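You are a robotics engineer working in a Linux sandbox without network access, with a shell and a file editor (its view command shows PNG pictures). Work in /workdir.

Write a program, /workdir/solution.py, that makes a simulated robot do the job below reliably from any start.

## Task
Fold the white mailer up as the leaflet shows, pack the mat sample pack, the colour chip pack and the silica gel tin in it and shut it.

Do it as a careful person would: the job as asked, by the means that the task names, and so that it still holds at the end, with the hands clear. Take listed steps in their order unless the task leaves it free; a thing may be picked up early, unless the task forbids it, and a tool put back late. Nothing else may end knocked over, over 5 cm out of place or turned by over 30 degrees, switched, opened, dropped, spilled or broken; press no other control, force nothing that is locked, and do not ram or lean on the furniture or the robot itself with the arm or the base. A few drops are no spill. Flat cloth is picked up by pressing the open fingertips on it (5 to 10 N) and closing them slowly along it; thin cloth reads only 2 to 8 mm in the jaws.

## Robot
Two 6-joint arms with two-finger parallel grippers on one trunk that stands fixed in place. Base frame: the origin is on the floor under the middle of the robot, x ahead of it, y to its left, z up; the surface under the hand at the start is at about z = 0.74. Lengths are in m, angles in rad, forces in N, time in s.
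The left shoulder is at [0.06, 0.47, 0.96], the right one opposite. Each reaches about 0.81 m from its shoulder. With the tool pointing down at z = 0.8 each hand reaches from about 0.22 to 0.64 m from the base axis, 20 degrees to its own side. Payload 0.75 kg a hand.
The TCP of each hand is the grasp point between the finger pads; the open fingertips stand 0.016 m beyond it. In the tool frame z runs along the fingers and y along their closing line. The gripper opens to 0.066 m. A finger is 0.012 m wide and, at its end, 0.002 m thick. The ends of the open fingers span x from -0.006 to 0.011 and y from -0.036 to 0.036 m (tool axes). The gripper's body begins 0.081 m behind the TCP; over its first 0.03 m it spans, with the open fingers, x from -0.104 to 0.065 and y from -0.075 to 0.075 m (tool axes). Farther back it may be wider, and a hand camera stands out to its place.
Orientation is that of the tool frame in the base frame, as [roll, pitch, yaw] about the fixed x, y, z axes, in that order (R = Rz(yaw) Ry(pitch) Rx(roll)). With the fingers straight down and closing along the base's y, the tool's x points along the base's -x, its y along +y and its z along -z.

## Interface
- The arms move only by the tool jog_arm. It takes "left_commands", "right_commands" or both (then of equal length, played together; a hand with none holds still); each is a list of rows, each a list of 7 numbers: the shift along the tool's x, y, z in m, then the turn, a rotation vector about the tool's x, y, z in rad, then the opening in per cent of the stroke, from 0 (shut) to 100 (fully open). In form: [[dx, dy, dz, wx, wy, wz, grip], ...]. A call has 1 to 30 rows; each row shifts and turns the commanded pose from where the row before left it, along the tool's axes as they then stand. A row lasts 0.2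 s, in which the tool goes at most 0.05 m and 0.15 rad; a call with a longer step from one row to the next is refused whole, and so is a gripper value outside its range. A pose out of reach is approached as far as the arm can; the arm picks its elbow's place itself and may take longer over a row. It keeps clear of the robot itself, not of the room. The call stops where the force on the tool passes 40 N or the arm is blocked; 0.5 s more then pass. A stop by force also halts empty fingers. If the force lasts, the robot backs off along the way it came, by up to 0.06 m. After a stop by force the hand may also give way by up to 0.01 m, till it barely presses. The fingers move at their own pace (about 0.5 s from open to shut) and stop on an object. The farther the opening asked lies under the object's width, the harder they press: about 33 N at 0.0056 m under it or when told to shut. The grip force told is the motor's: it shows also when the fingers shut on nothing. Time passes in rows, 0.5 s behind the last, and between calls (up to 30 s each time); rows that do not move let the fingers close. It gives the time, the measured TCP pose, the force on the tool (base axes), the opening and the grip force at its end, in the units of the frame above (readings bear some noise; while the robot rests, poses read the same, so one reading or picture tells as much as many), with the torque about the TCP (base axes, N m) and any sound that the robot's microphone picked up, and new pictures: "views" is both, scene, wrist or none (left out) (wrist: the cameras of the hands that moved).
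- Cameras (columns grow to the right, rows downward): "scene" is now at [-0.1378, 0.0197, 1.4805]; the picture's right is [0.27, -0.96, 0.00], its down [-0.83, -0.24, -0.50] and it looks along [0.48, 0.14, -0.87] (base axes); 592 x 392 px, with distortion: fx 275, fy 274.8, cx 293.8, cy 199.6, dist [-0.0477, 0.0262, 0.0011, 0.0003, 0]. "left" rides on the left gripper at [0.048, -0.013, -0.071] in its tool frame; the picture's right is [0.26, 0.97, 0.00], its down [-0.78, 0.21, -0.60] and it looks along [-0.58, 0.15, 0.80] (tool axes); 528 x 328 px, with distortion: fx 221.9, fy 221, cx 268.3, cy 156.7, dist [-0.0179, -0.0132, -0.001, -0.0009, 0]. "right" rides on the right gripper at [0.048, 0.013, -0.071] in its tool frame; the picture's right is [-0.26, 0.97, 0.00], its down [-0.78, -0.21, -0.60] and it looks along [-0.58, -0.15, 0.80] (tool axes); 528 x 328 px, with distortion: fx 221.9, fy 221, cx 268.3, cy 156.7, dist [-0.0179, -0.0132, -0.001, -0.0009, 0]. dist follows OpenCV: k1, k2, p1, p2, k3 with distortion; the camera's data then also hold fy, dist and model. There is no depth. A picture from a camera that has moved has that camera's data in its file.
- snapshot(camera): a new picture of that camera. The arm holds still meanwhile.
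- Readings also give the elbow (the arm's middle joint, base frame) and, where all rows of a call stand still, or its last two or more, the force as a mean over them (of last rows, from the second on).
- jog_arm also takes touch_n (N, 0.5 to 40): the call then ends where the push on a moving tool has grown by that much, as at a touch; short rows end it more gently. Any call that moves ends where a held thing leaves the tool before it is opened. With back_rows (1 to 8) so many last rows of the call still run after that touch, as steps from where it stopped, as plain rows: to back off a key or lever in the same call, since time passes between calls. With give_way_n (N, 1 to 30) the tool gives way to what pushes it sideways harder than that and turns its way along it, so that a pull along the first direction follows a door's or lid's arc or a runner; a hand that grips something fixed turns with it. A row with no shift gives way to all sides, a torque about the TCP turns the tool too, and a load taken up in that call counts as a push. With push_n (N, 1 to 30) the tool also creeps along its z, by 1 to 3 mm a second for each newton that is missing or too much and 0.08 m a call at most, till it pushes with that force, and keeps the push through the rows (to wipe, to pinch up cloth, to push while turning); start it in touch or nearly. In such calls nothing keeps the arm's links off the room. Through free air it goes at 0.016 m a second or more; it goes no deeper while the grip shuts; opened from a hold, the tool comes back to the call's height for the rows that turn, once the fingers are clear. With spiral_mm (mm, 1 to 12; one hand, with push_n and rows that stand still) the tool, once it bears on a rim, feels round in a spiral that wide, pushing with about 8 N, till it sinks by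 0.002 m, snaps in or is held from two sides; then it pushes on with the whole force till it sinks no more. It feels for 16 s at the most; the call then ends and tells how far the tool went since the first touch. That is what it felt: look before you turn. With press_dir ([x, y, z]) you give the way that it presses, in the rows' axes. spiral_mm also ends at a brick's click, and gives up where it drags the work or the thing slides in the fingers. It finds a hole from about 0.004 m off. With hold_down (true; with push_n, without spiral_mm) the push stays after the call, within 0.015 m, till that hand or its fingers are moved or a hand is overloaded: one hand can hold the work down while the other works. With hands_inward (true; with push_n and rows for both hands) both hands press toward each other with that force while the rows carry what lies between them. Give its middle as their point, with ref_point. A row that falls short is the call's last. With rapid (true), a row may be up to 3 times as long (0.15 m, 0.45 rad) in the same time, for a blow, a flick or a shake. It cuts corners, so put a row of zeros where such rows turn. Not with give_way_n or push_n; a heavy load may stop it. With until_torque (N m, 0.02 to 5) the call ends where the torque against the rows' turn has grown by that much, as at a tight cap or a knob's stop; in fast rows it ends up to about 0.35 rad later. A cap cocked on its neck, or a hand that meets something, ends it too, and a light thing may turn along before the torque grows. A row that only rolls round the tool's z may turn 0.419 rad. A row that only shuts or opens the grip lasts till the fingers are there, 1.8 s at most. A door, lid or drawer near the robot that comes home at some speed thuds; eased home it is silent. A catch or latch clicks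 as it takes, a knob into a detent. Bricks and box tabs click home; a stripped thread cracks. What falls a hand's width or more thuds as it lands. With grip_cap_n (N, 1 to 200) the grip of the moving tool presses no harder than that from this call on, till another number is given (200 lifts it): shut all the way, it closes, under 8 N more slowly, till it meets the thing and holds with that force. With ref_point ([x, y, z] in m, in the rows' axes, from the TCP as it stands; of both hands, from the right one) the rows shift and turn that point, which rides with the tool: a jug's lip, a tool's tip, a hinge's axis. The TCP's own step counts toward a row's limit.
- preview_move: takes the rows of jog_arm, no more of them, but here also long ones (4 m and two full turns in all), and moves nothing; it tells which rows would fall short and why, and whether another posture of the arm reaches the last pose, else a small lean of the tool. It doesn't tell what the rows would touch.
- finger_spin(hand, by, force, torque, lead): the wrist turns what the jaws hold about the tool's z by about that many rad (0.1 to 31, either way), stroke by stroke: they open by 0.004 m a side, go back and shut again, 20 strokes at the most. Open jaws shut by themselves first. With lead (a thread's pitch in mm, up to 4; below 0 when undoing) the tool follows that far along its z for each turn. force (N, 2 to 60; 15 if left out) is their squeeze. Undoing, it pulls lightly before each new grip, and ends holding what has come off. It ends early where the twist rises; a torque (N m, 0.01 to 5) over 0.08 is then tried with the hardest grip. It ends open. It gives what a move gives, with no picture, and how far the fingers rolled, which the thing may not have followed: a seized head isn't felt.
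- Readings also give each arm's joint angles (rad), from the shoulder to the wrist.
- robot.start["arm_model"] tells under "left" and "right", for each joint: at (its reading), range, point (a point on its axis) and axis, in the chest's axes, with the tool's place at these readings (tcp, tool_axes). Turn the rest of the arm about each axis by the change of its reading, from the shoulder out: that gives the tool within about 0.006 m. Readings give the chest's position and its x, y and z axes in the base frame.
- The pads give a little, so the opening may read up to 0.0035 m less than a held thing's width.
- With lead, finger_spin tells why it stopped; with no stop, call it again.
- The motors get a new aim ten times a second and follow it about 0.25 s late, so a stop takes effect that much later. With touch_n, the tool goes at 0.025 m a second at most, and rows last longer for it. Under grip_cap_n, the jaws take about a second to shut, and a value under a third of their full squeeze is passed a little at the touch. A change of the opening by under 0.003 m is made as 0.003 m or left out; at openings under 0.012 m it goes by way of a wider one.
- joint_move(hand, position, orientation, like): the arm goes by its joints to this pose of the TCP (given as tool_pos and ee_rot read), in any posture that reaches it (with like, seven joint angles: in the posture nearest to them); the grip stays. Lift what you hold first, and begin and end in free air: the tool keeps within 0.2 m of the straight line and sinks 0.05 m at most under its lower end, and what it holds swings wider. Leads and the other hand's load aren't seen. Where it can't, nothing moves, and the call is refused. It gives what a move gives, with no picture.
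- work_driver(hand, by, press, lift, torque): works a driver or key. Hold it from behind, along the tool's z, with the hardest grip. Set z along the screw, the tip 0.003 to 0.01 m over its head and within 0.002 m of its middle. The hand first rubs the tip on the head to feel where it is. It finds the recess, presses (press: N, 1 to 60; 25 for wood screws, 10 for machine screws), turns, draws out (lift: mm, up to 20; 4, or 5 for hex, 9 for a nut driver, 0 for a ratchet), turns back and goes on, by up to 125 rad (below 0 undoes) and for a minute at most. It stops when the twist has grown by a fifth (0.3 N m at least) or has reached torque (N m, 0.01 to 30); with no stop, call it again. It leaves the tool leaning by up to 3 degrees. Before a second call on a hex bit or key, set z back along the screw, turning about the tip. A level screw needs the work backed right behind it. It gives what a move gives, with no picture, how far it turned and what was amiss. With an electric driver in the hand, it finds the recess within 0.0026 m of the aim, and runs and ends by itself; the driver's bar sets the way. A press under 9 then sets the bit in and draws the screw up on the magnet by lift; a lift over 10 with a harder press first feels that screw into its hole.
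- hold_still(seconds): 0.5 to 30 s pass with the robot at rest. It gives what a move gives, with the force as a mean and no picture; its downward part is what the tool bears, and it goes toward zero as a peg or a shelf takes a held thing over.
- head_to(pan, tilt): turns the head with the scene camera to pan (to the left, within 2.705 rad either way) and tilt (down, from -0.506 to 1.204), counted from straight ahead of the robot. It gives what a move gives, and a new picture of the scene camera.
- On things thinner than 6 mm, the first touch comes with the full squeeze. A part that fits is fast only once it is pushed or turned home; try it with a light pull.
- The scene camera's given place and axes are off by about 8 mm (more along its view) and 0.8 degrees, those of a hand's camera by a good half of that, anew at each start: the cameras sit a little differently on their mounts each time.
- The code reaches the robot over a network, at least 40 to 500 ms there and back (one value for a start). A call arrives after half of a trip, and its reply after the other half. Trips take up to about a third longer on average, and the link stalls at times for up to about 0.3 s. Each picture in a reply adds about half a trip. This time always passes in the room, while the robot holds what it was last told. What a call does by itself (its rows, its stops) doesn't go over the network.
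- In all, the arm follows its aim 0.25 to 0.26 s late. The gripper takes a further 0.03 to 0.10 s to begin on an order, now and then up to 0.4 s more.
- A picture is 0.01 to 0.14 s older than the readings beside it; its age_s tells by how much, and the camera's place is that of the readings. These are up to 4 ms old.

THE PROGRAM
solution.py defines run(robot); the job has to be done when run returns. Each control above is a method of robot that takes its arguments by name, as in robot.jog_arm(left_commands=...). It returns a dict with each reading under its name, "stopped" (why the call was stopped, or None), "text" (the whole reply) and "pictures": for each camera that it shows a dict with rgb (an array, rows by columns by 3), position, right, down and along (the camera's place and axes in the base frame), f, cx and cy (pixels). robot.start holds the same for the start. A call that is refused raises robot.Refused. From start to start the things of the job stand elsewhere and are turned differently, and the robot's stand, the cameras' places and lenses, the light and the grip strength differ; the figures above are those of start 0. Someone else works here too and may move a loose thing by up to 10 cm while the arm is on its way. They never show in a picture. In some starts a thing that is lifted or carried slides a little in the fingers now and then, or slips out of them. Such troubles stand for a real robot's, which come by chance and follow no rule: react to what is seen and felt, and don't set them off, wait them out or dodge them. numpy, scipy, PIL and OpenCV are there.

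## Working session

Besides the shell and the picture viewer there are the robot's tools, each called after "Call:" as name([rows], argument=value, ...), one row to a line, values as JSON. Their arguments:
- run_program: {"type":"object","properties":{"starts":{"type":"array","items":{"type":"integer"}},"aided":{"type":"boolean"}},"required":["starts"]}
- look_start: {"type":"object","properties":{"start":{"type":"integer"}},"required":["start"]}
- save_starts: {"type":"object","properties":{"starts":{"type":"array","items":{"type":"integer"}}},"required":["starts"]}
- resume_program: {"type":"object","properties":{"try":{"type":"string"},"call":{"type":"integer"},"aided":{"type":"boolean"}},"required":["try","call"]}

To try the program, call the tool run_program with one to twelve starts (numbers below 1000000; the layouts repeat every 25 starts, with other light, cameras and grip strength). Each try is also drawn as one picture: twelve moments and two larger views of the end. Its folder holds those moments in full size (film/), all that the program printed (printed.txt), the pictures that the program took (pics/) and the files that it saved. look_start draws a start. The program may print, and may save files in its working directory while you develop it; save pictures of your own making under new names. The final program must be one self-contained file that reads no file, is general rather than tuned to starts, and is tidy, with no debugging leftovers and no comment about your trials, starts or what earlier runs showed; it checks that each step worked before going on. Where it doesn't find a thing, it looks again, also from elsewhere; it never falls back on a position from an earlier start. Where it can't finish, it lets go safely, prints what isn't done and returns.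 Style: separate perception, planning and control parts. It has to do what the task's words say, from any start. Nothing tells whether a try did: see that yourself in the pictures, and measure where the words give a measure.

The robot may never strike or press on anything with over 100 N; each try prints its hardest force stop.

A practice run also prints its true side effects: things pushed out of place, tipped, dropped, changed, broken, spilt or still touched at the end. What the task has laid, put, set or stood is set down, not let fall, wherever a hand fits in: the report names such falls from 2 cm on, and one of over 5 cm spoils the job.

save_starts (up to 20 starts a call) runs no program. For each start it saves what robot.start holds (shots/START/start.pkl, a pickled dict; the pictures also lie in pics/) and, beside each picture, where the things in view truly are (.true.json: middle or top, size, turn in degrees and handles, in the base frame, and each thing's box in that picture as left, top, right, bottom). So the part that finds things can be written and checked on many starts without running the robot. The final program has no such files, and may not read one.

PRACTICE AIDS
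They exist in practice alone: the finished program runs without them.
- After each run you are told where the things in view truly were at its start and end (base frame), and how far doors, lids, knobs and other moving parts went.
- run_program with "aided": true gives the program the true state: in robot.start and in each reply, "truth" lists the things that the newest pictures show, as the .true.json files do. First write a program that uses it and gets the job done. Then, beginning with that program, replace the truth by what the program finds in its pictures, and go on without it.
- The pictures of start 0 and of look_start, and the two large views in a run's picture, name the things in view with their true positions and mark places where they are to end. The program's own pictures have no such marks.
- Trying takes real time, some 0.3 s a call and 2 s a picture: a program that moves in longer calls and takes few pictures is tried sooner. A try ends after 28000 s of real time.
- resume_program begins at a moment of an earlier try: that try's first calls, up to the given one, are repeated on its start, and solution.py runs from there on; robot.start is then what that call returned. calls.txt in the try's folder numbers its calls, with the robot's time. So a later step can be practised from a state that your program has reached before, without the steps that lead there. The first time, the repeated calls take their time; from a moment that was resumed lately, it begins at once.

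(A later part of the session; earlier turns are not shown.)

```bash
cd /workdir; wc -l src/*.py; cat exp.py; cat mc.py
```

```text
   303 src/a_geometry.py
   558 src/b_perception.py
   220 src/c_control.py
   528 src/d_planning.py
   926 src/e_job.py
  2535 total
STEPS=1; RESUME=[('118_start74',638),('118_start75',659),('118_start91',931)]
_bd=Workplace.bear_down
def bear_down(W,force,*hands,**k):
    P=W.hands.robot; h=hands[0]; s=-SIDE[h]
    st=lambda: (np.round(W.box.local(W.arms[h].pose[0]),1),round(P.F['top'+MARK[s]],1),round(P.F['inner'+MARK[s]],1),W.arms[h].force)
    if force!=30: return _bd(W,force,*hands,**k)
    g=W.arms[h].goal; log('before',*st())
    _bd(W,force,*hands,**k); log('pressed',*st())
    for d in (-2.5,2.5,5):
        W.release(h,height=.008); log('  released',*st())
        gg=g.but(W.box.axes[:,0]*s*d*MM); W.hands.go(h,gg.but(UP*.0065),pace=.01); W.hands.settle(h); W.hands.go(h,gg,pace=.005); _bd(W,force,h); log('pressed',d,*st())
Workplace.bear_down=bear_down
# kinematic Monte-Carlo of arranging and packing: python mc.py first last
exec(open('lib.py').read())
import os,re,io,contextlib
L=pickle.load(open('layouts.pkl','rb')); BN={}
if os.path.exists('bounds.pkl'): BN=pickle.load(open('bounds.pkl','rb'))
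else:
    for d in sorted(glob.glob('runs/11[378]_*')):
        ms=sorted(int(re.findall(r'mark(\d+)',f)[0]) for f in glob.glob(d+'/mark*.pkl'))
        BN[int(d.split('start')[1])%25]=pickle.load(open(f'{d}/mark{ms[1]}.pkl','rb'))['work']['bounds']
    pickle.dump(BN,open('bounds.pkl','wb'))
START=pickle.load(open('shots/7/start.pkl','rb')); START['text']=''
def layout(seed):
    r=np.random.default_rng(seed)
    while True:
        k=r.integers(25); T=L[k]; sh=r.uniform(-.03,.03,2); b=BN[k]+[sh[0],0]; m=T['white mailer']
        box=Mailer(m[0]+sh[0]+r.uniform(-.025,.025),m[1]+sh[1]+r.uniform(-.04,.04),wrap(np.radians(m[2]+r.uniform(-25,25)*(7 if seed>=1000 and r.random()<.3 else 1))))
        P={n:Pack(n,*(np.array(T[n][:2])+sh+r.uniform(-.045,.045,2)*(2.2 if seed>=1000 else 1)),r.uniform(0,np.pi)) for n in PACK_SIZES}
        if leaflet_gap(box,b)<.005 or box.x<.25: continue
        if any(p.gap(box.cloud())<.012 or p.x<.22 or p.x>.65 or abs(p.y)>.53 or any(o is not p and p.gap(o.cloud(.01))<.02 for o in P.values()) or np.min(np.interp(p.cloud()[:,1],b[:,1],b[:,0])-p.cloud()[:,0])<.01 for p in P.values()): continue
        return k,box,P,b
class Fake:
    class Refused(Exception): pass
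    start=START
    def __getattr__(s,n): return lambda **k: dict(text='',stopped=None,pictures=START['pictures'])
class S: pass
def pose(a):
    if a.goal: return a.goal.tip,a.goal.axes
    t,R=forward(a.hand,a.q); return t+R@TIP,R
Arm.pose=property(pose); Arm.joints=property(lambda a:a.aim if a.aim is not None else a.q)
def note(kind,gap):
    if gap<S.hits.get((S.step,kind),1): S.hits[S.step,kind]=gap
def watch(hand,tip,axes,opening):
    T=Travel(hand,opening,np.zeros((0,3))); lf=Travel(hand,opening,leaflet_cloud(S.work.bounds)); lf.DECK=(-9,0)
    if (g:=T.clearance(tip,axes,0))<-.004: note('deck',g)
    if (g:=lf.clearance(tip,axes,0))<0: note('leaflet',g)
    for n,p in S.P.items():
        if n not in S.step and n not in S.work.packed:
            T=Travel(hand,opening,p.cloud(.01)); T.DECK=(-9,0)
            if (g:=T.clearance(tip,axes,0))<-.003: note(n[:3],g)
_row=Arm.row_to
def row_to(a,g):
    r=_row(a,g); a.opening=g.opening
    for n in S.P:
        if n in S.step and g.opening==0 and S.holding: a.opening=S.P[n].size[1]-.001
    S.count+=1
    if S.count%3==0: watch(a.hand,g.tip,g.axes,a.opening)
    return r
Arm.row_to=row_to
_jump=Hands.jump
def jump(s,h,g,b):
    q0=s.arms[h].joints; _jump(s,h,g,b); q1=s.arms[h].aim
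    for t in np.linspace(0,1,8):
        p,R=forward(h,q0+t*(q1-q0)); watch(h,p+R@TIP,R,s.arms[h].opening)
Hands.jump=jump; Hands.look=lambda s,h:True
def measure_pack(view,pack,box): S.P[pack.name]=pack; return pack
def bare(view,points,box,pack): b=S.work.bounds; return np.all(np.abs(points[:,1])<.53) and np.all(points[:,0]<np.interp(points[:,1],b[:,1],b[:,0]))
def calibrate(W,count):
    W.park(); W.calibrated+=1
    for h in SIDE:
        n=sum(bool(W.look_from(h,W.box.at([0,50,0]),*o)) for o in OUTLOOKS[:5]); W.park(h)
        if n<3: note('outlooks',n*.001)
Workplace.calibrate=calibrate
def survey(W,*shapes): W.lost=False; W.park()
Workplace.survey=survey
def look_at_pack(W,h,n): W.packs[n]=S.P[n]
Workplace.look_at_pack=look_at_pack
def seek_pack(W,n):
    p=S.P[n]; h=nearer_hand(p); W.park()
    if not any(W.look_down(h,np.maximum(p.origin,[.3,-1,0]),.24,*o) for o in ((105,100),(60,80),(10,85))): raise Trouble('no look')
    W.packs[n]=p
Workplace.seek_pack=seek_pack
def check_packed(W,h,n): W.packed[n]=Pack(n,W.box.x,W.box.y,W.box.yaw,W.stack_top); W.loading=None
Workplace.check_packed=check_packed
_pd=plan_drag
def plan_drag(t,p): r=_pd(t,p); S.way=r and r[1]; return r
_drag=drag
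def drag(W,n):
    S.holding=False; S.log.append('drag'); _drag(W,n); p=S.P[n]
    for t in np.linspace(0,1,5):
        q=p.placed(*(p.origin+t*S.way)[:2],p.yaw)
        for o in S.P.values():
            if o is not p and o.name not in W.packed and q.gap(o.cloud(.005))<=0: note('drags into '+o.name[:3],0)
        if q.gap(W.box.cloud())<=0: note('drags into blank',0)
    S.P[n]=q
_ps=plan_slide
def plan_slide(poses):
    r=_ps(poses)
    for p in r[2]:
        if leaflet_gap(p,S.work.bounds)<0 and p is not poses[-1] and leaflet_gap(poses[-1],S.work.bounds)>0: note('blank-leaflet',leaflet_gap(p,S.work.bounds))
        for o in S.P.values():
            if o.gap(p.cloud())<=0: note('blank-'+o.name[:3],0)
    return r
def folding(J):
    W=J.work
    def fold():
        f={n+MARK[s]:v for s in (1,-1) for n,v in LOCKED_SIDE.items()}|dict(front=90,back=90,lid=-35); W.box=BENCH.folded(f); W.locked={1,-1}
    if not W.locked: yield 'fold',fold
Job.folding=folding; Job.shutting=lambda J:iter(())
_att=Job.attempt
def attempt(J,name,step):
    S.step=name; S.holding=True; S.log.append(name.replace('the ','').replace('set aside','as')[:8]); o=io.StringIO()
    with contextlib.redirect_stdout(o): _att(J,name,step)
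    if o.getvalue(): S.log.append('!'+o.getvalue().split(':',1)[1].strip()[:60]); S.bad=True
Job.attempt=attempt
def one(seed,verbose=False):
    k,box,P,b=layout(seed); J=Job(Fake()); W=S.work=J.work; W.box,W.packs,W.bounds=box,dict(P),b
    S.P,S.hits,S.log,S.count,S.bad=dict(P),{},[],0,False
    end=J.do()
    if end or S.bad or S.hits or verbose:
        lg=[x for i,x in enumerate(S.log) if S.log[:i].count(x)<2 and x[:4] not in('cali','find')]
        print(seed,'FAIL' if end else 'ok',f'L{k}',*[f'({t.x*1000:.0f},{t.y*1000:.0f},{np.degrees(t.yaw):.0f})' for t in (box,*P.values())],*(lg if end or S.bad or verbose else []),{f'{a[:13]}/{b}':round(v*1000) for (a,b),v in S.hits.items()},flush=True)
    return J
if __name__=='__main__':
    for seed in (range(int(sys.argv[1]),int(sys.argv[2])) if len(sys.argv)==3 else map(int,sys.argv[2:])): one(seed,sys.argv[1]=='v')
    print('done')
```

```bash
cd /workdir; cat src/d_planning.py
```

```text
# ======================================================================================
# Planning
# ======================================================================================

def parked(hand):
    return Goal([0.27, 0.42 * SIDE[hand], 0.98], pointing(-25 * SIDE[hand], 85))


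def choose_bend(hand, goals):
    """The wrist's bend with which a path can be followed, and the room that it leaves to the limits."""
    steps = goals[:1] + [between(a, b, share) for a, b in zip(goals, goals[1:]) for share in spaced(
        0, 1, 1 / max(1, np.linalg.norm(b.tip - a.tip) / 0.02, np.linalg.norm(turn_of(a.axes.T @ b.axes)) / 0.08))]
    best = (1, -1.0)
    for bend in (1, -1):
        qs = [posture(hand, step.tip, step.axes, bend) for step in steps]
        if all(q is not None for q in qs) and np.abs(np.diff(qs, axis=0)).max(initial=0) < 0.9:
            qs = np.array(qs)
            room = min(np.min(qs - Q_MIN), np.min(Q_MAX - qs), np.abs(qs[:, 4]).min())
            best = max(best, (bend, room if bend > 0 else 0.15 * room), key=lambda option: option[1])
    return best


def hand_cloud(hand, tip, axes, opening):
    return tip + np.vstack([box_points(*box, 0.025) for box in hand_boxes(hand, opening)]) @ axes.T


LEAN = 0.25         # the leaflet leans back by at least this part of the height


def leaflet_cloud(bounds):
    return np.array([[x + LEAN * height, y, TABLE + height]
                     for x, y in bounds[::2] if x < 0.85 for height in np.arange(0, 0.28, 0.03)]).reshape(-1, 3)


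class Travel:
    """Plans joint moves that keep a hand clear of some points, the table and the robot's deck."""

    MARGIN = 0.03
    DECK = (0.215, 0.835)         # the deck ends at this x, and this is its top

    def __init__(self, hand, opening, obstacles, load=0.0):
        self.hand, self.obstacles, self.boxes = hand, obstacles, hand_boxes(hand, opening)
        if load:
            self.boxes = np.vstack([self.boxes, [[(-load, -0.03, -0.012), (load, 0.03, 0.008)]]])
        self.corners = np.vstack([box_points(*box, 1.0) for box in self.boxes])

    def clearance(self, tip, axes, floor=TABLE + 0.012):
        corners, points = tip + self.corners @ axes.T, (self.obstacles - tip) @ axes
        points = points[np.linalg.norm(points - [0, 0, -0.1], axis=1) < 0.19][:, None]
        apart = np.maximum(self.boxes[:, 0] - points, points - self.boxes[:, 1])
        apart = np.linalg.norm(np.maximum(apart, 0), axis=2) + np.minimum(apart.max(2), 0)
        return min(apart.min(initial=1.0), corners[:, 2].min() - floor,
                   np.maximum(corners[:, 0] - self.DECK[0], corners[:, 2] - self.DECK[1]).min())

    def risk(self, start, end):
        """The cost of one move between two postures: one, and more for coming close or swinging wide."""
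        shares = np.r_[0, spaced(0, 1, 0.09 / max(np.abs(end - start)[:3].max() * 2, np.abs(end - start).max(), 0.3))]
        poses = [forward(self.hand, start + share * (end - start)) for share in shares]
        places = np.array([place for place, _ in poses])
        astray = np.linalg.norm(places - places[0] - shares[:, None] * (places[-1] - places[0]), axis=1).max()
        if astray > 0.17 or places[:, 2].min() < min(places[0, 2], places[-1, 2]) - 0.04:
            return 1e4
        gaps = np.array([self.clearance(place + axes @ TIP, axes) for place, axes in poses])
        wanted = np.clip(min(gaps[0], gaps[-1]) - 0.002, 0.015, self.MARGIN)
        return 1 + np.sum(np.maximum(wanted - gaps, 0) ** 2) / (5 * MM) ** 2

    def around(self, goal, bend):
        """Stations near a goal, farther from the work, each with its posture and the risk between the two."""
        side, home = SIDE[self.hand], posture(self.hand, goal.tip, goal.axes, bend)
        stations = []
        for shift in ((0, 0, 0.07), (0, 0.08 * side, 0.05), (-0.02, 0.03 * side, 0.15), (-0.04, 0.14 * side, 0.14),
                      (-0.08, 0.08 * side, 0.22)):
            station = goal.but(shift)
            q = posture(self.hand, station.tip, station.axes, bend)
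            if home is not None and q is not None:
                stations.append(([(station, bend)], q, self.risk(home, q)))
        return stations

    def plan(self, joints, goal, bend, detour=False):
        """Goals with their wrist bends that lead from a posture to a goal; with detour, by the parking place."""
        end, rest = posture(self.hand, goal.tip, goal.axes, bend), parked(self.hand)
        if end is None:
            raise Trouble(f'the {self.hand} hand does not reach {np.round(goal.tip, 3)}')
        if not detour and self.risk(joints, end) < 1.5:
            return [(goal, bend)]
        place, axes = forward(self.hand, joints)
        exits = [([], joints, 0.0)] + self.around(Goal(place + axes @ TIP, axes), np.copysign(1, joints[4]))
        entries = [([], end, 0.0)] + self.around(goal, bend)
        middle = posture(self.hand, rest.tip, rest.axes)
        out, into = (min([(risk + self.risk(q, middle), legs) for legs, q, risk in stations], key=lambda o: o[0])
                     for stations in (exits, entries))
        best = (out[0] + into[0], out[1] + [(rest, 1)] + into[1])
        for (first, start, risk), (last, stop, more) in [(a, b) for a in exits for b in entries if not detour]:
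            if risk + more + 1 < best[0]:
                best = min(best, (risk + more + self.risk(start, stop), first + last), key=lambda option: option[0])
        return best[1] + [(goal, bend)]


def open_air(hand):
    return Travel(hand, STROKE, np.zeros((0, 3)))


def viewpoint(hand, target, swing, elevation, roll, distance):
    """A goal from which the hand's camera looks at a target, or as near to it as is in reach."""
    side = SIDE[hand]
    axes = pointing(bearing(hand, target) + swing * side, elevation, roll * side)
    eye = target - distance * axes @ [-0.577, 0.153 * side, 0.802]
    tip = eye + axes @ (TIP - [0.048, -0.013 * side, -0.071])
    tip[2] = max(tip[2], TABLE + 0.09)
    for _ in range(20):
        q = posture(hand, tip, axes)
        if q is not None and q[2] > 0.45 and q[4] > 0.25:
            return Goal(tip, axes)
        tip[:2] += 0.015 * unit(shoulder(hand)[:2] - tip[:2])
    return None


def finger_ends(axes, opening, sides=(1, -1)):
    """Corners of the fingers' ends, from the point between them."""
    return np.array([[x * MM, side * (opening / 2 + y * MM), 0.0]
                     for side in sides for x in (-5.5, 5.5) for y in (0, 2.6)]) @ axes.T


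def finger_toward(axes, direction):
    """The side of the finger that lies farther in a direction."""
    return np.sign(axes[:, 1] @ direction)


def touching(point, normal, axes, opening=0.0, sides=(1, -1)):
    """A goal with the ends of these fingers on the surface through a point."""
    ends = finger_ends(axes, opening, sides)
    middle = ends.mean(0)
    return Goal(point - middle - normal * np.min((ends - middle) @ normal), axes, opening)


def pressing(point, axes, opening=0.0):
    """Goals that set the fingertips on a level surface."""
    return [touching(point + UP * height * MM, UP, axes, opening) for height in (30, 5, -1.5)]


# ------------------------------------------------------------------------- working a crease

MARK, HAND_AT = {1: '+', -1: '-'}, {1: 'right', -1: 'left'}
STARTED = 10                    # the fold from which a fingertip gets under a flap
PROPPED = 24                    # the back wall's fold from which the lid is clear of the table
OVERBENT = 151                  # the fold from which a wall springs back to upright
CREASE_STRENGTH = 1.15          # N m for each metre of crease while it gives
CREASE_LENGTH = {'front': 189, 'back': 189, 'lid': 175, 'tuck': 165, 'front ear': 57, 'back ear': 57,
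                 'wing': 92, 'outer': 107, 'top': 99, 'inner': 99}


def crease_torque(name):
    return CREASE_STRENGTH * CREASE_LENGTH[name.rstrip('+-')] * MM


def resting(fold):
    """The fold to which a crease springs back after it was held there."""
    return 0.595 * fold


def outer_normal(shape, name):
    return -shape.frame(name)[1][:, 2]


def push_on(shape, name, point, crease):
    """The force square on a panel's outer face that makes a crease give."""
    inward = -outer_normal(shape, name)
    panel = PANELS[crease]
    lever = np.cross(point - shape.at(panel.pivot, crease), inward) @ shape.frame(crease)[1] @ panel.axis
    return inward * crease_torque(crease) / max(lever, 0.025)


def on_face(shape, name, place, axes, opening=0.0, sides=(1, -1)):
    """A goal with fingertips behind a place on a panel's outer face, and the fingers just touching the panel."""
    normal = outer_normal(shape, name)
    goal = touching(shape.at([*place, 0], name), normal, axes, opening, sides)
    rim = (shape.at(np.c_[RIMS[name][0], np.zeros(len(RIMS[name][0]))], name) - goal.tip) @ axes / MM
    gap, half = 0.0, opening / 2 / MM
    for side in sides:
        faces = np.array([[0, 0, 1], [0, 0, -1], [-1, 0, 0.34], [1, 0, 0.21], [0, side, 0.41], [0, -side, -0.085]])
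        depths = [0, 97, 5.5, 5.5, half + 2.6, -half] - rim @ faces.T
        rates = faces @ (normal @ axes) + 1e-9
        leaving = np.min(np.where(rates < 0, -depths / rates, np.inf), 1)
        entering = np.max(np.where(rates > 0, -depths / rates, -np.inf), 1)
        gap = np.max(leaving[entering < leaving], initial=gap)
    return goal.but(normal * gap * MM)


def pinching(foot, outward, upright, tilt, span):
    """A goal with one fingertip at foot and the other that far outward, raised by tilt degrees."""
    axes = turn(np.cross(outward, UP) * np.radians(tilt)) @ upright
    return Goal(foot + axes[:, 1] * finger_toward(axes, outward) * span / 2, axes, span)


def blend(*keys, step=7.0):
    """Rows of numbers that lead through the key rows, their first number in small steps."""
    keys = np.array(keys, float)
    return np.vstack([keys[:1]] + [a + share * (b - a) for a, b in zip(keys, keys[1:])
                                   for share in spaced(0, 1, step / max(abs(b[0] - a[0]), 1e-6))[:, None]])


def sided(box, s, azimuth, elevation, roll, lean=0.0):
    """Tool axes for work on the + side, or their mirror image for the - side, leaning away from the lid."""
    return turn(box.axes[:, 0] * np.radians(lean)) @ box.tool(90 + s * (azimuth - 90), elevation, s * roll)


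class Stroke:
    """A fingertip's way while it bends a crease: goals with the folds that they are to bring about."""

    def __init__(self, hand, crease, away):
        self.hand, self.crease, self.away = hand, crease, away
        self.folds, self.goals = [], []

    def add(self, shape, name, goal, crease=None, squeeze=0.0):
        """Append a goal; its push grows over the first degrees to what makes the crease give."""
        self.folds.append(shape.folds[self.crease])
        share = min(1.0, (self.folds[-1] - self.folds[0]) / 25)
        if name in ('front', 'back'):       # folded this far, a wall has to bend its ears back as well
            share += np.interp(self.folds[-1], (134, 144), (0, 2))
        along = shape.frame(name)[1] @ PANELS[name].outward
        self.goals.append(goal.but(push=0.85 * share * push_on(shape, name, goal.tip, crease or self.crease)
                                   - squeeze * along))

    def way_in(self):
        first = self.goals[0].but(push=np.zeros(3))
        return [first.but(self.away + UP * 0.07), first.but(self.away + UP * 0.015), first.but(self.away), first]

    def way_back(self):
        """Back along the way until the flap has sprung back."""
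        rest = resting(self.folds[-1])
        return [goal.but(push=goal.push * np.clip((fold - rest) / (self.folds[-1] - rest), 0, 1))
                for fold, goal in zip(self.folds[::-1], self.goals[::-1]) if fold > rest - 22][1::2]


def stretch(keys, start, end, step=7.0):
    """Rows for folds from start to end, the other numbers read off between the key rows."""
    keys, folds = np.array(keys, float), np.r_[start, spaced(start, end, step)]
    return np.column_stack([folds] + [np.interp(folds, keys[:, 0], column) for column in keys.T[1:]])


def flap_stroke(box, s, crease, name, keys, start, end, away, squeeze=0.0):
    """Bend a crease by the outer face of a panel, with the finger that lies on that side.

    Each key row gives a fold, the place on the panel, the tool's azimuth, elevation and roll, and the opening.
    """
    stroke = Stroke(HAND_AT[s], crease, box.axes @ np.multiply(away, [s, 1, 1]) * MM)
    for fold, x, y, azimuth, elevation, roll, opening in stretch(keys, start, end):
        shape, axes = box.folded({crease: fold}), sided(box, s, azimuth, elevation, roll)
        side = finger_toward(axes, outer_normal(shape, name))
        goal = on_face(shape, name, (s * x, y), axes, opening * MM, [side] if opening else (1, -1))
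        stroke.add(shape, name, goal, crease, squeeze * np.clip((55 - fold) / 20, 0, 1))
    return stroke


def front_stroke(box, start, end, x, s=1):
    keys = ((10, x, -108, 92, 68, -90, 66), (30, x, -102, 95, 66, -90, 66), (60, x, -100, 100, 64, -90, 45),
            (95, x, -100, 105, 62, -90, 38))
    return flap_stroke(box, s, 'front', 'front', keys, start, end, (0, -18, 0), 5.0)


def back_stroke(box, start, end, s=1):
    """Raise the back wall by the lid, with the fingers astride its wing."""
    keys = ((9, 72, 178, 165, 30, 70, 66), (20, 72, 178, 170, 24, 60, 66), (35, 72, 178, 180, 18, 58, 66),
            (50, 72, 178, 188, 16, 45, 66), (75, 68, 180, 200, 26, 20, 66), (100, 60, 182, 205, 34, 5, 66),
            (149, 60, 182, 205, 36, 0, 66))
    return flap_stroke(box, s, 'back', 'lid', keys, start, end, (85, 0, 0))


def back_press(box, start):
    """Lay the back wall over by the lid, which is too weak a lever for more; then slide down onto it and press."""
    keys = ((66, 78, 168, 185, 20, 90), (85, 72, 170, 195, 27, 90), (128, 64, 168, 205, 48, 80),
            (135, 60, 104, 205, 55, 75))
    stroke = Stroke('right', 'back', box.axes @ [0.045, 0.018, 0])
    for fold, x, y, *tool in stretch(keys, start, OVERBENT, 3.5):
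        shape, name = box.folded({'back': fold}), 'lid' if y > PANELS['lid'].pivot[1] else 'back'
        stroke.add(shape, name, on_face(shape, name, (x, y), box.tool(*tool)), 'back')
        if fold > 128:
            stroke.goals[-1].push = -UP * 1.75 * np.linalg.norm(stroke.goals[-1].push)
    return stroke


def ear_stroke(box, wall, s):
    """Turn an ear in. The front one is pushed low down, or its wall would lean in and jam it on the side flap."""
    name = wall + ' ear' + MARK[s]
    keys = {'front': ((0, 132, -65, 164, 44, 0, 0), (45, 132, -67, 166, 45, 0, 0), (100, 130, -76, 166, 45, 0, 0)),
            'back': ((0, 132, 74, 182, 41, -125, 0), (60, 130, 76, 168, 45, -100, 0),
                     (140, 130, 76, 166, 39, -100, 0))}[wall]
    return flap_stroke(box, s, name, name, keys, min(box.folds[name], 60) - 12, 142, (30, 5 * np.sign(keys[0][2]), 0))


def side_names(s):
    return [name + MARK[s] for name in ('outer', 'top', 'inner')]


def raising_stroke(box, s):
    """Scoop a side wall up with the outer finger."""
    outer, top, inner = side_names(s)
    stroke, bent = Stroke(HAND_AT[s], outer, box.axes @ [0.02 * s, 0, 0]), box.folds[inner]
    for _, *folds, depth, elevation, roll, lean, opening in blend(
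            (0, 0, 0, bent, 0.4 * bent, 67, -70, 2, 60), (25, 12, 6, max(bent, 27), 14, 66, -72, 6, 60),
            (100, 90, 8, 29, 22, 65, -78, 10, 50)):
        shape, axes = box.folded(dict(zip((outer, top, inner), folds))), sided(box, s, 180, elevation, roll, lean)
        goal = on_face(shape, inner, ((224.7 - depth) * s, 0), axes, opening * MM,
                       [finger_toward(axes, s * box.axes[:, 0])])
        stroke.add(shape, inner, goal, outer, 3.5 * np.clip(2 - folds[0] / 15, 0, 1))
    return stroke


def rolling_stroke(box, s):
    """Push a raised side wall over and down with the inner finger, while the outer one backs it.

    The finger starts close to the narrow top panel, so that its crease gives before the inner wall's.
    """
    names, outward = side_names(s), s * box.axes[:, 0]
    rest = [box.folds[name] for name in names]
    stroke = Stroke(HAND_AT[s], names[0], 0.02 * outer_normal(box, names[2]))
    for _, *folds, reach, elevation, roll, slack, force in blend(
            (0, *rest, 11, 68, -48, 25, 0), (40, 89, rest[1] + 3, rest[2] + 4, 8, 65, -68, 15, 2),
            (65, 91, 25, 32, 7, 65, -76, 10, 12), (125, 90, 90, 40, 8, 68, -84, 5, 11),
            (150, 90, 90, 58, 28, 79, -90, 4, 4), (170, 90, 86, 75, 42, 91, -90, 4, 2)):
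        shape = box.folded(dict(zip(names, np.maximum(folds, rest))))
        axes = sided(box, s, 180, elevation, roll, 12)
        side = finger_toward(axes, -outward)
        pusher = on_face(shape, names[2], ((166.2 + reach) * s, 0), axes, 0.0, [side]).tip
        across, normal = -side * axes[:, 1], outer_normal(shape, names[0])
        room = (shape.at([130 * s, 0, 0], names[0]) - pusher) @ normal + slack * MM
        opening = np.clip(room / max(across @ normal, 0.1), 0.013, STROKE)
        stroke.add(shape, names[2], Goal(pusher + across * opening / 2, axes, opening), names[2])
        push = -force * outer_normal(shape, names[2])
        stroke.goals[-1].push = push - outward * max(push @ outward, 0)
    return stroke


def holding(shape, name, place, heading, flip, opening=0.0, tilt=0.0):
    """A goal with the fingertips on both faces of a panel, pointing along it; heading is counted from its X."""
    frame = shape.frame(name)[1] @ rot_z(np.radians(heading)) @ rot_y(np.radians(tilt))
    axes = np.column_stack([flip * frame[:, 1], flip * frame[:, 2], frame[:, 0]])
    return Goal(shape.at([*place, CARD / 2], name), axes, opening)


# ------------------------------------------------------------------------ shutting the lid

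def on_lid(box, fold, opening=0.0):
    """A grip on the lid, across its wing."""
    return holding(box.folded({'lid': fold}), 'lid', (74, 186), 180, 1, opening)


def on_wing(box, s, lid, wing, opening=0.0):
    shape = box.folded({'lid': lid, 'wing+': wing, 'wing-': wing})
    return holding(shape, 'wing' + MARK[s], (112 * s, 184), -90 - 9 * s, s, opening, -3)


def on_tuck(box, lid, tuck, opening=0.0):
    return holding(box.folded({'lid': lid, 'tuck': tuck}), 'tuck', (68, 245), 192, -1, opening)


def tucked(box):
    """Whether the tuck flap's edge is down behind the front wall."""
    _, y, z = box.local(box.at([0, PANELS['tuck'].outline[:, 1].max(), 0], 'tuck'))
    return z < 52 and (y > -60 or box.folds['lid'] > 78)


def over_corner(shape, on_flap, hover, slack):
    """A goal with one fingertip on the tuck flap and the other on the lid, astride the crease between them."""
    crease, slant = PANELS['tuck'].pivot[1], np.radians(20)
    flap, lid = shape.at([10, crease + on_flap, -slack], 'tuck'), shape.at([10, crease - 24, -hover], 'lid')
    across = unit(flap - lid)
    square = np.cross(across, shape.axes[:, 0])
    square *= -np.sign(square[2])
    along = turn(-across * slant) @ square
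    return Goal((flap + lid) / 2 - square * 5.5 * MM * np.sin(slant),
                np.column_stack([np.cross(across, along), across, along]), np.linalg.norm(flap - lid))


def shutting_goals(box):
    """Curl the tuck flap in with one finger while the other brings the lid down, then guide it home."""
    lid, tuck, goals = box.folds['lid'], box.folds['tuck'], []
    for _, *folds, on_flap, hover, slack, inward, downward in blend(
            (0, lid, tuck, 38, 5, 0, 0, 0), (30, lid + 6, max(tuck, 80), 37, 4, 0, 3, 0),
            (55, max(lid + 7, 52), 105, 34, 1, 0, 5, 1), (66, max(lid + 8, 57), 117, 32, 0, 0, 5.5, 2),
            (76, 67, 114, 31, 0, 0, 5, 3), (80, 70, 105, 27, 0, 6, 2, 5), (84, 72, 103, 25, 0, 15, 0, 6),
            (100, 88, 92, 25, 0, 20, 0, 7), step=4):
        shape = box.folded(dict(zip(('lid', 'tuck'), folds)))
        push = -inward * outer_normal(shape, 'tuck') - downward * outer_normal(shape, 'lid')
        goals.append(over_corner(shape, on_flap, hover, slack).but(push=push))
    return goals


# ----------------------------------------------------------------------- carrying a pack

def gripping(pack, half_turns, lean):
    """A goal with the open fingertips beside a pack's long sides, leaning along its length."""
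    axes = pointing(np.degrees(pack.yaw) + 180 * half_turns, 90 - lean)
    return Goal(pack.origin + UP * (6 + 5 * np.sin(np.radians(abs(lean)))) * MM, axes, STROKE)


def grip_room(travel, goal):
    """The room that a grip leaves to the arm's limits; below zero if it cannot be taken."""
    bend, room = choose_bend(travel.hand, [goal.but(UP * 0.08), goal])
    if bend < 0 or min(travel.clearance(goal.tip + UP * height, goal.axes, 0) for height in (0, 0.04)) < 2 * MM:
        return -1.0
    return min(room, 0.35)


def plan_carry(travel, pack, target, steepest):
    """The lean and the half turns of grips on a pack and at its target: the most upright that leave room."""
    best, free = (0.02, None), open_air(travel.hand)
    for lean in range(-steepest, steepest + 1, 10):
        rooms = [max((grip_room(around, gripping(place, half_turns, lean)), half_turns) for half_turns in (0, 1))
                 for around, place in ((travel, pack), (free, target))]
        merit = min(rooms[0][0], rooms[1][0]) * (1 - abs(lean) / 100)
        if merit > best[0]:
            best = (merit, (lean, rooms[0][1], rooms[1][1]))
    return best[1]


def plan_drag(travel, pack):
    """Goals that set the fingertips on a pack, and a shift that takes it toward easy reach; or None."""
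    way = np.array([0.4, 0.36 * SIDE[travel.hand], TABLE]) - pack.origin
    way *= min(1.0, 0.08 / np.linalg.norm(way))
    ahead = 0.5 / np.max(np.abs(unit(way) @ pack.axes) / pack.size)     # pressed near its leading edge, it would tip
    spot, best = pack.origin + UP * pack.size[2] + min(ahead - 0.028, 0.01) * unit(way), (0.02, None)
    for swing, elevation, roll in product(range(-150, 181, 30), (75, 60, 45), (0, 180)):
        path = pressing(spot, pointing(bearing(travel.hand, spot) + swing, elevation, roll))
        room = min(grip_room(travel, path[-1]), choose_bend(travel.hand, [*path, path[-1].but(way)])[1])
        best = max(best, (room * elevation / 75, (path, way)), key=lambda option: option[0])
    return best[1]


def work_area(poses):
    """Points that the packs have to keep clear of: where the blank passes, and where the hands go low."""
    low = np.vstack([box_points((0.27, -0.28), (0.68, 0.28), 0.015), box_points((0.48, -0.32), (0.68, -0.28), 0.015)])
    return np.vstack([np.c_[low, np.full(len(low), TABLE)]] + [pose.cloud() for pose in poses])


def crowds(pack, other):
    """Whether a pack leaves no room for the other, or for the fingers that will grip it."""
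    fingers = other.origin + box_points((-0.015, -0.05, 0), (0.015, 0.05, 0), 0.01) @ other.axes.T
    return pack.gap(np.vstack([other.cloud(0.01), fingers])) < 0.012


def handiest(pack, hand):
    """The pack at the place beside the work where it is best kept."""
    return pack.placed({MAT: 0.43, CHIPS: 0.34, TIN: 0.49}[pack.name], 0.37 * SIDE[hand], 0.0)


def parking_places(pack, hand, others, area):
    """Places for a pack beside the work, the handiest first."""
    places = [pack.placed(x, y * SIDE[hand], 0.0)
              for x, y in product(np.arange(0.31, 0.56, 0.03), (0.335, 0.37, 0.405, 0.44, 0.475))]
    places = [place for place in places if place.gap(area) > 0.02
              and not any(crowds(place, other) or crowds(other, place) for other in others)]
    return sorted(places, key=lambda place: np.linalg.norm(place.origin - handiest(pack, hand).origin))


# ------------------------------------------------------------------ sliding the flat blank

BENCH = Mailer(0.415, 0.0, -np.pi / 2)      # where the mailer is worked on: lid away from the robot
NEAREST = 0.365                             # no nearer than this can its front flap be pinched
BALANCE = np.array([0.0, 70.0, 0.0])        # the blank is turned about this place


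def leaflet_gap(mailer, bounds):
    """How far the mailer can go ahead before it meets the leaflet."""
    x, y, z = mailer.cloud().T
    return np.min(np.interp(y, bounds[:, 1], bounds[:, 0]) + LEAN * (z - TABLE) - x)


def kept_back(mailer, bounds, gap=15 * MM):
    """The mailer drawn toward the robot as far as it takes to stay clear of the leaflet."""
    return mailer.placed(mailer.x - max(gap - leaflet_gap(mailer, bounds), 0), mailer.y, mailer.yaw)


def bench_for(box, bounds, gap):
    """Where a mailer of this shape is to stand."""
    places = [kept_back(box.placed(BENCH.x, y, BENCH.yaw), bounds, gap) for y in (0.0, 0.025, -0.025)]
    place = next((place for place in places if place.x > NEAREST + 0.01), max(places, key=lambda place: place.x))
    return place.placed(max(place.x, NEAREST - 0.025 * (box.folds['front'] > STARTED)), place.y, place.yaw)


def slide_poses(box, target, bounds):
    """The mailer's poses on the way to a target. A long turn is made in front of the robot."""
    swing, start, end = wrap(target.yaw - box.yaw), box.at(BALANCE), target.at(BALANCE)
    poses = []
    for share in np.linspace(0, 1, 13 + int(abs(swing) * 4)):
        yaw, middle = box.yaw + share * swing, start + share * (end - start)
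        poses.append(box.placed(*(middle - rot_z(yaw) @ BALANCE * MM)[:2], yaw))
    return poses[:1] + [kept_back(pose, bounds) for pose in poses[1:-1]] + poses[-1:]


def lies_flat(box, place):
    """Whether fingertips at a place of the blank would bear on card that lies on the table."""
    flat = [PANELS[name] for name in PANELS if np.abs(box.face(name)[:, 2] - TABLE).max() < 7 * MM]
    probes = place[:2] + box_points((-7, -7), (7, 7), 14)
    return np.all(np.max([panel.depth(probes) for panel in flat], 0) > -0.5)


def plan_slide(poses):
    """A place on the blank for each hand's fingertips, their axes, and the poses as far as they take it."""
    def takes(hand, pose, place, axes):
        tip, standing = pose.at(place), pose.cloud()
        around = Travel(hand, 0.0, standing[standing[:, 2] > TABLE + 0.022])
        return tip[0] > 0.275 and posture(hand, tip, axes) is not None and around.clearance(tip, axes, 0) > 4 * MM

    best = (1, 0.0, None, None)
    for middle, radius, elevation in ((70, 98, 66), (35, 98, 66), (0, 115, 66), (0, 140, 56)):
        tools = {hand: pointing(-85 * SIDE[hand], elevation) for hand in SIDE}
        for angle in np.radians(np.arange(0, 360, 10)):
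            arm = radius * np.array([np.cos(angle), np.sin(angle), 0])
            places = {hand: [0, middle, CARD] + SIDE[hand] * arm for hand in SIDE}
            count, squareness = 0, np.inf
            for pose in poses if all(lies_flat(poses[0], place) for place in places.values()) else ():
                apart = (pose.axes @ arm)[1] / radius
                if apart < 0.76 or not all(takes(hand, pose, places[hand], tools[hand]) for hand in SIDE):
                    break
                count, squareness = count + 1, min(squareness, apart)
            merit = squareness + middle * 5e-4 - 0.1 * (elevation < 66)
            best = max(best, (count, merit, places, tools), key=lambda option: option[:2])
    if best[0] < 2:
        raise Trouble('the mailer lies out of reach')
    return best[2], best[3], poses[:best[0]]


def on_wall(box, s, height, opening=0.0):
    """A grip from above on a side wall that is locked."""
    return Goal(box.at([94 * s, -3, height]), sided(box, s, 180, 93, -90, 18), opening)
```

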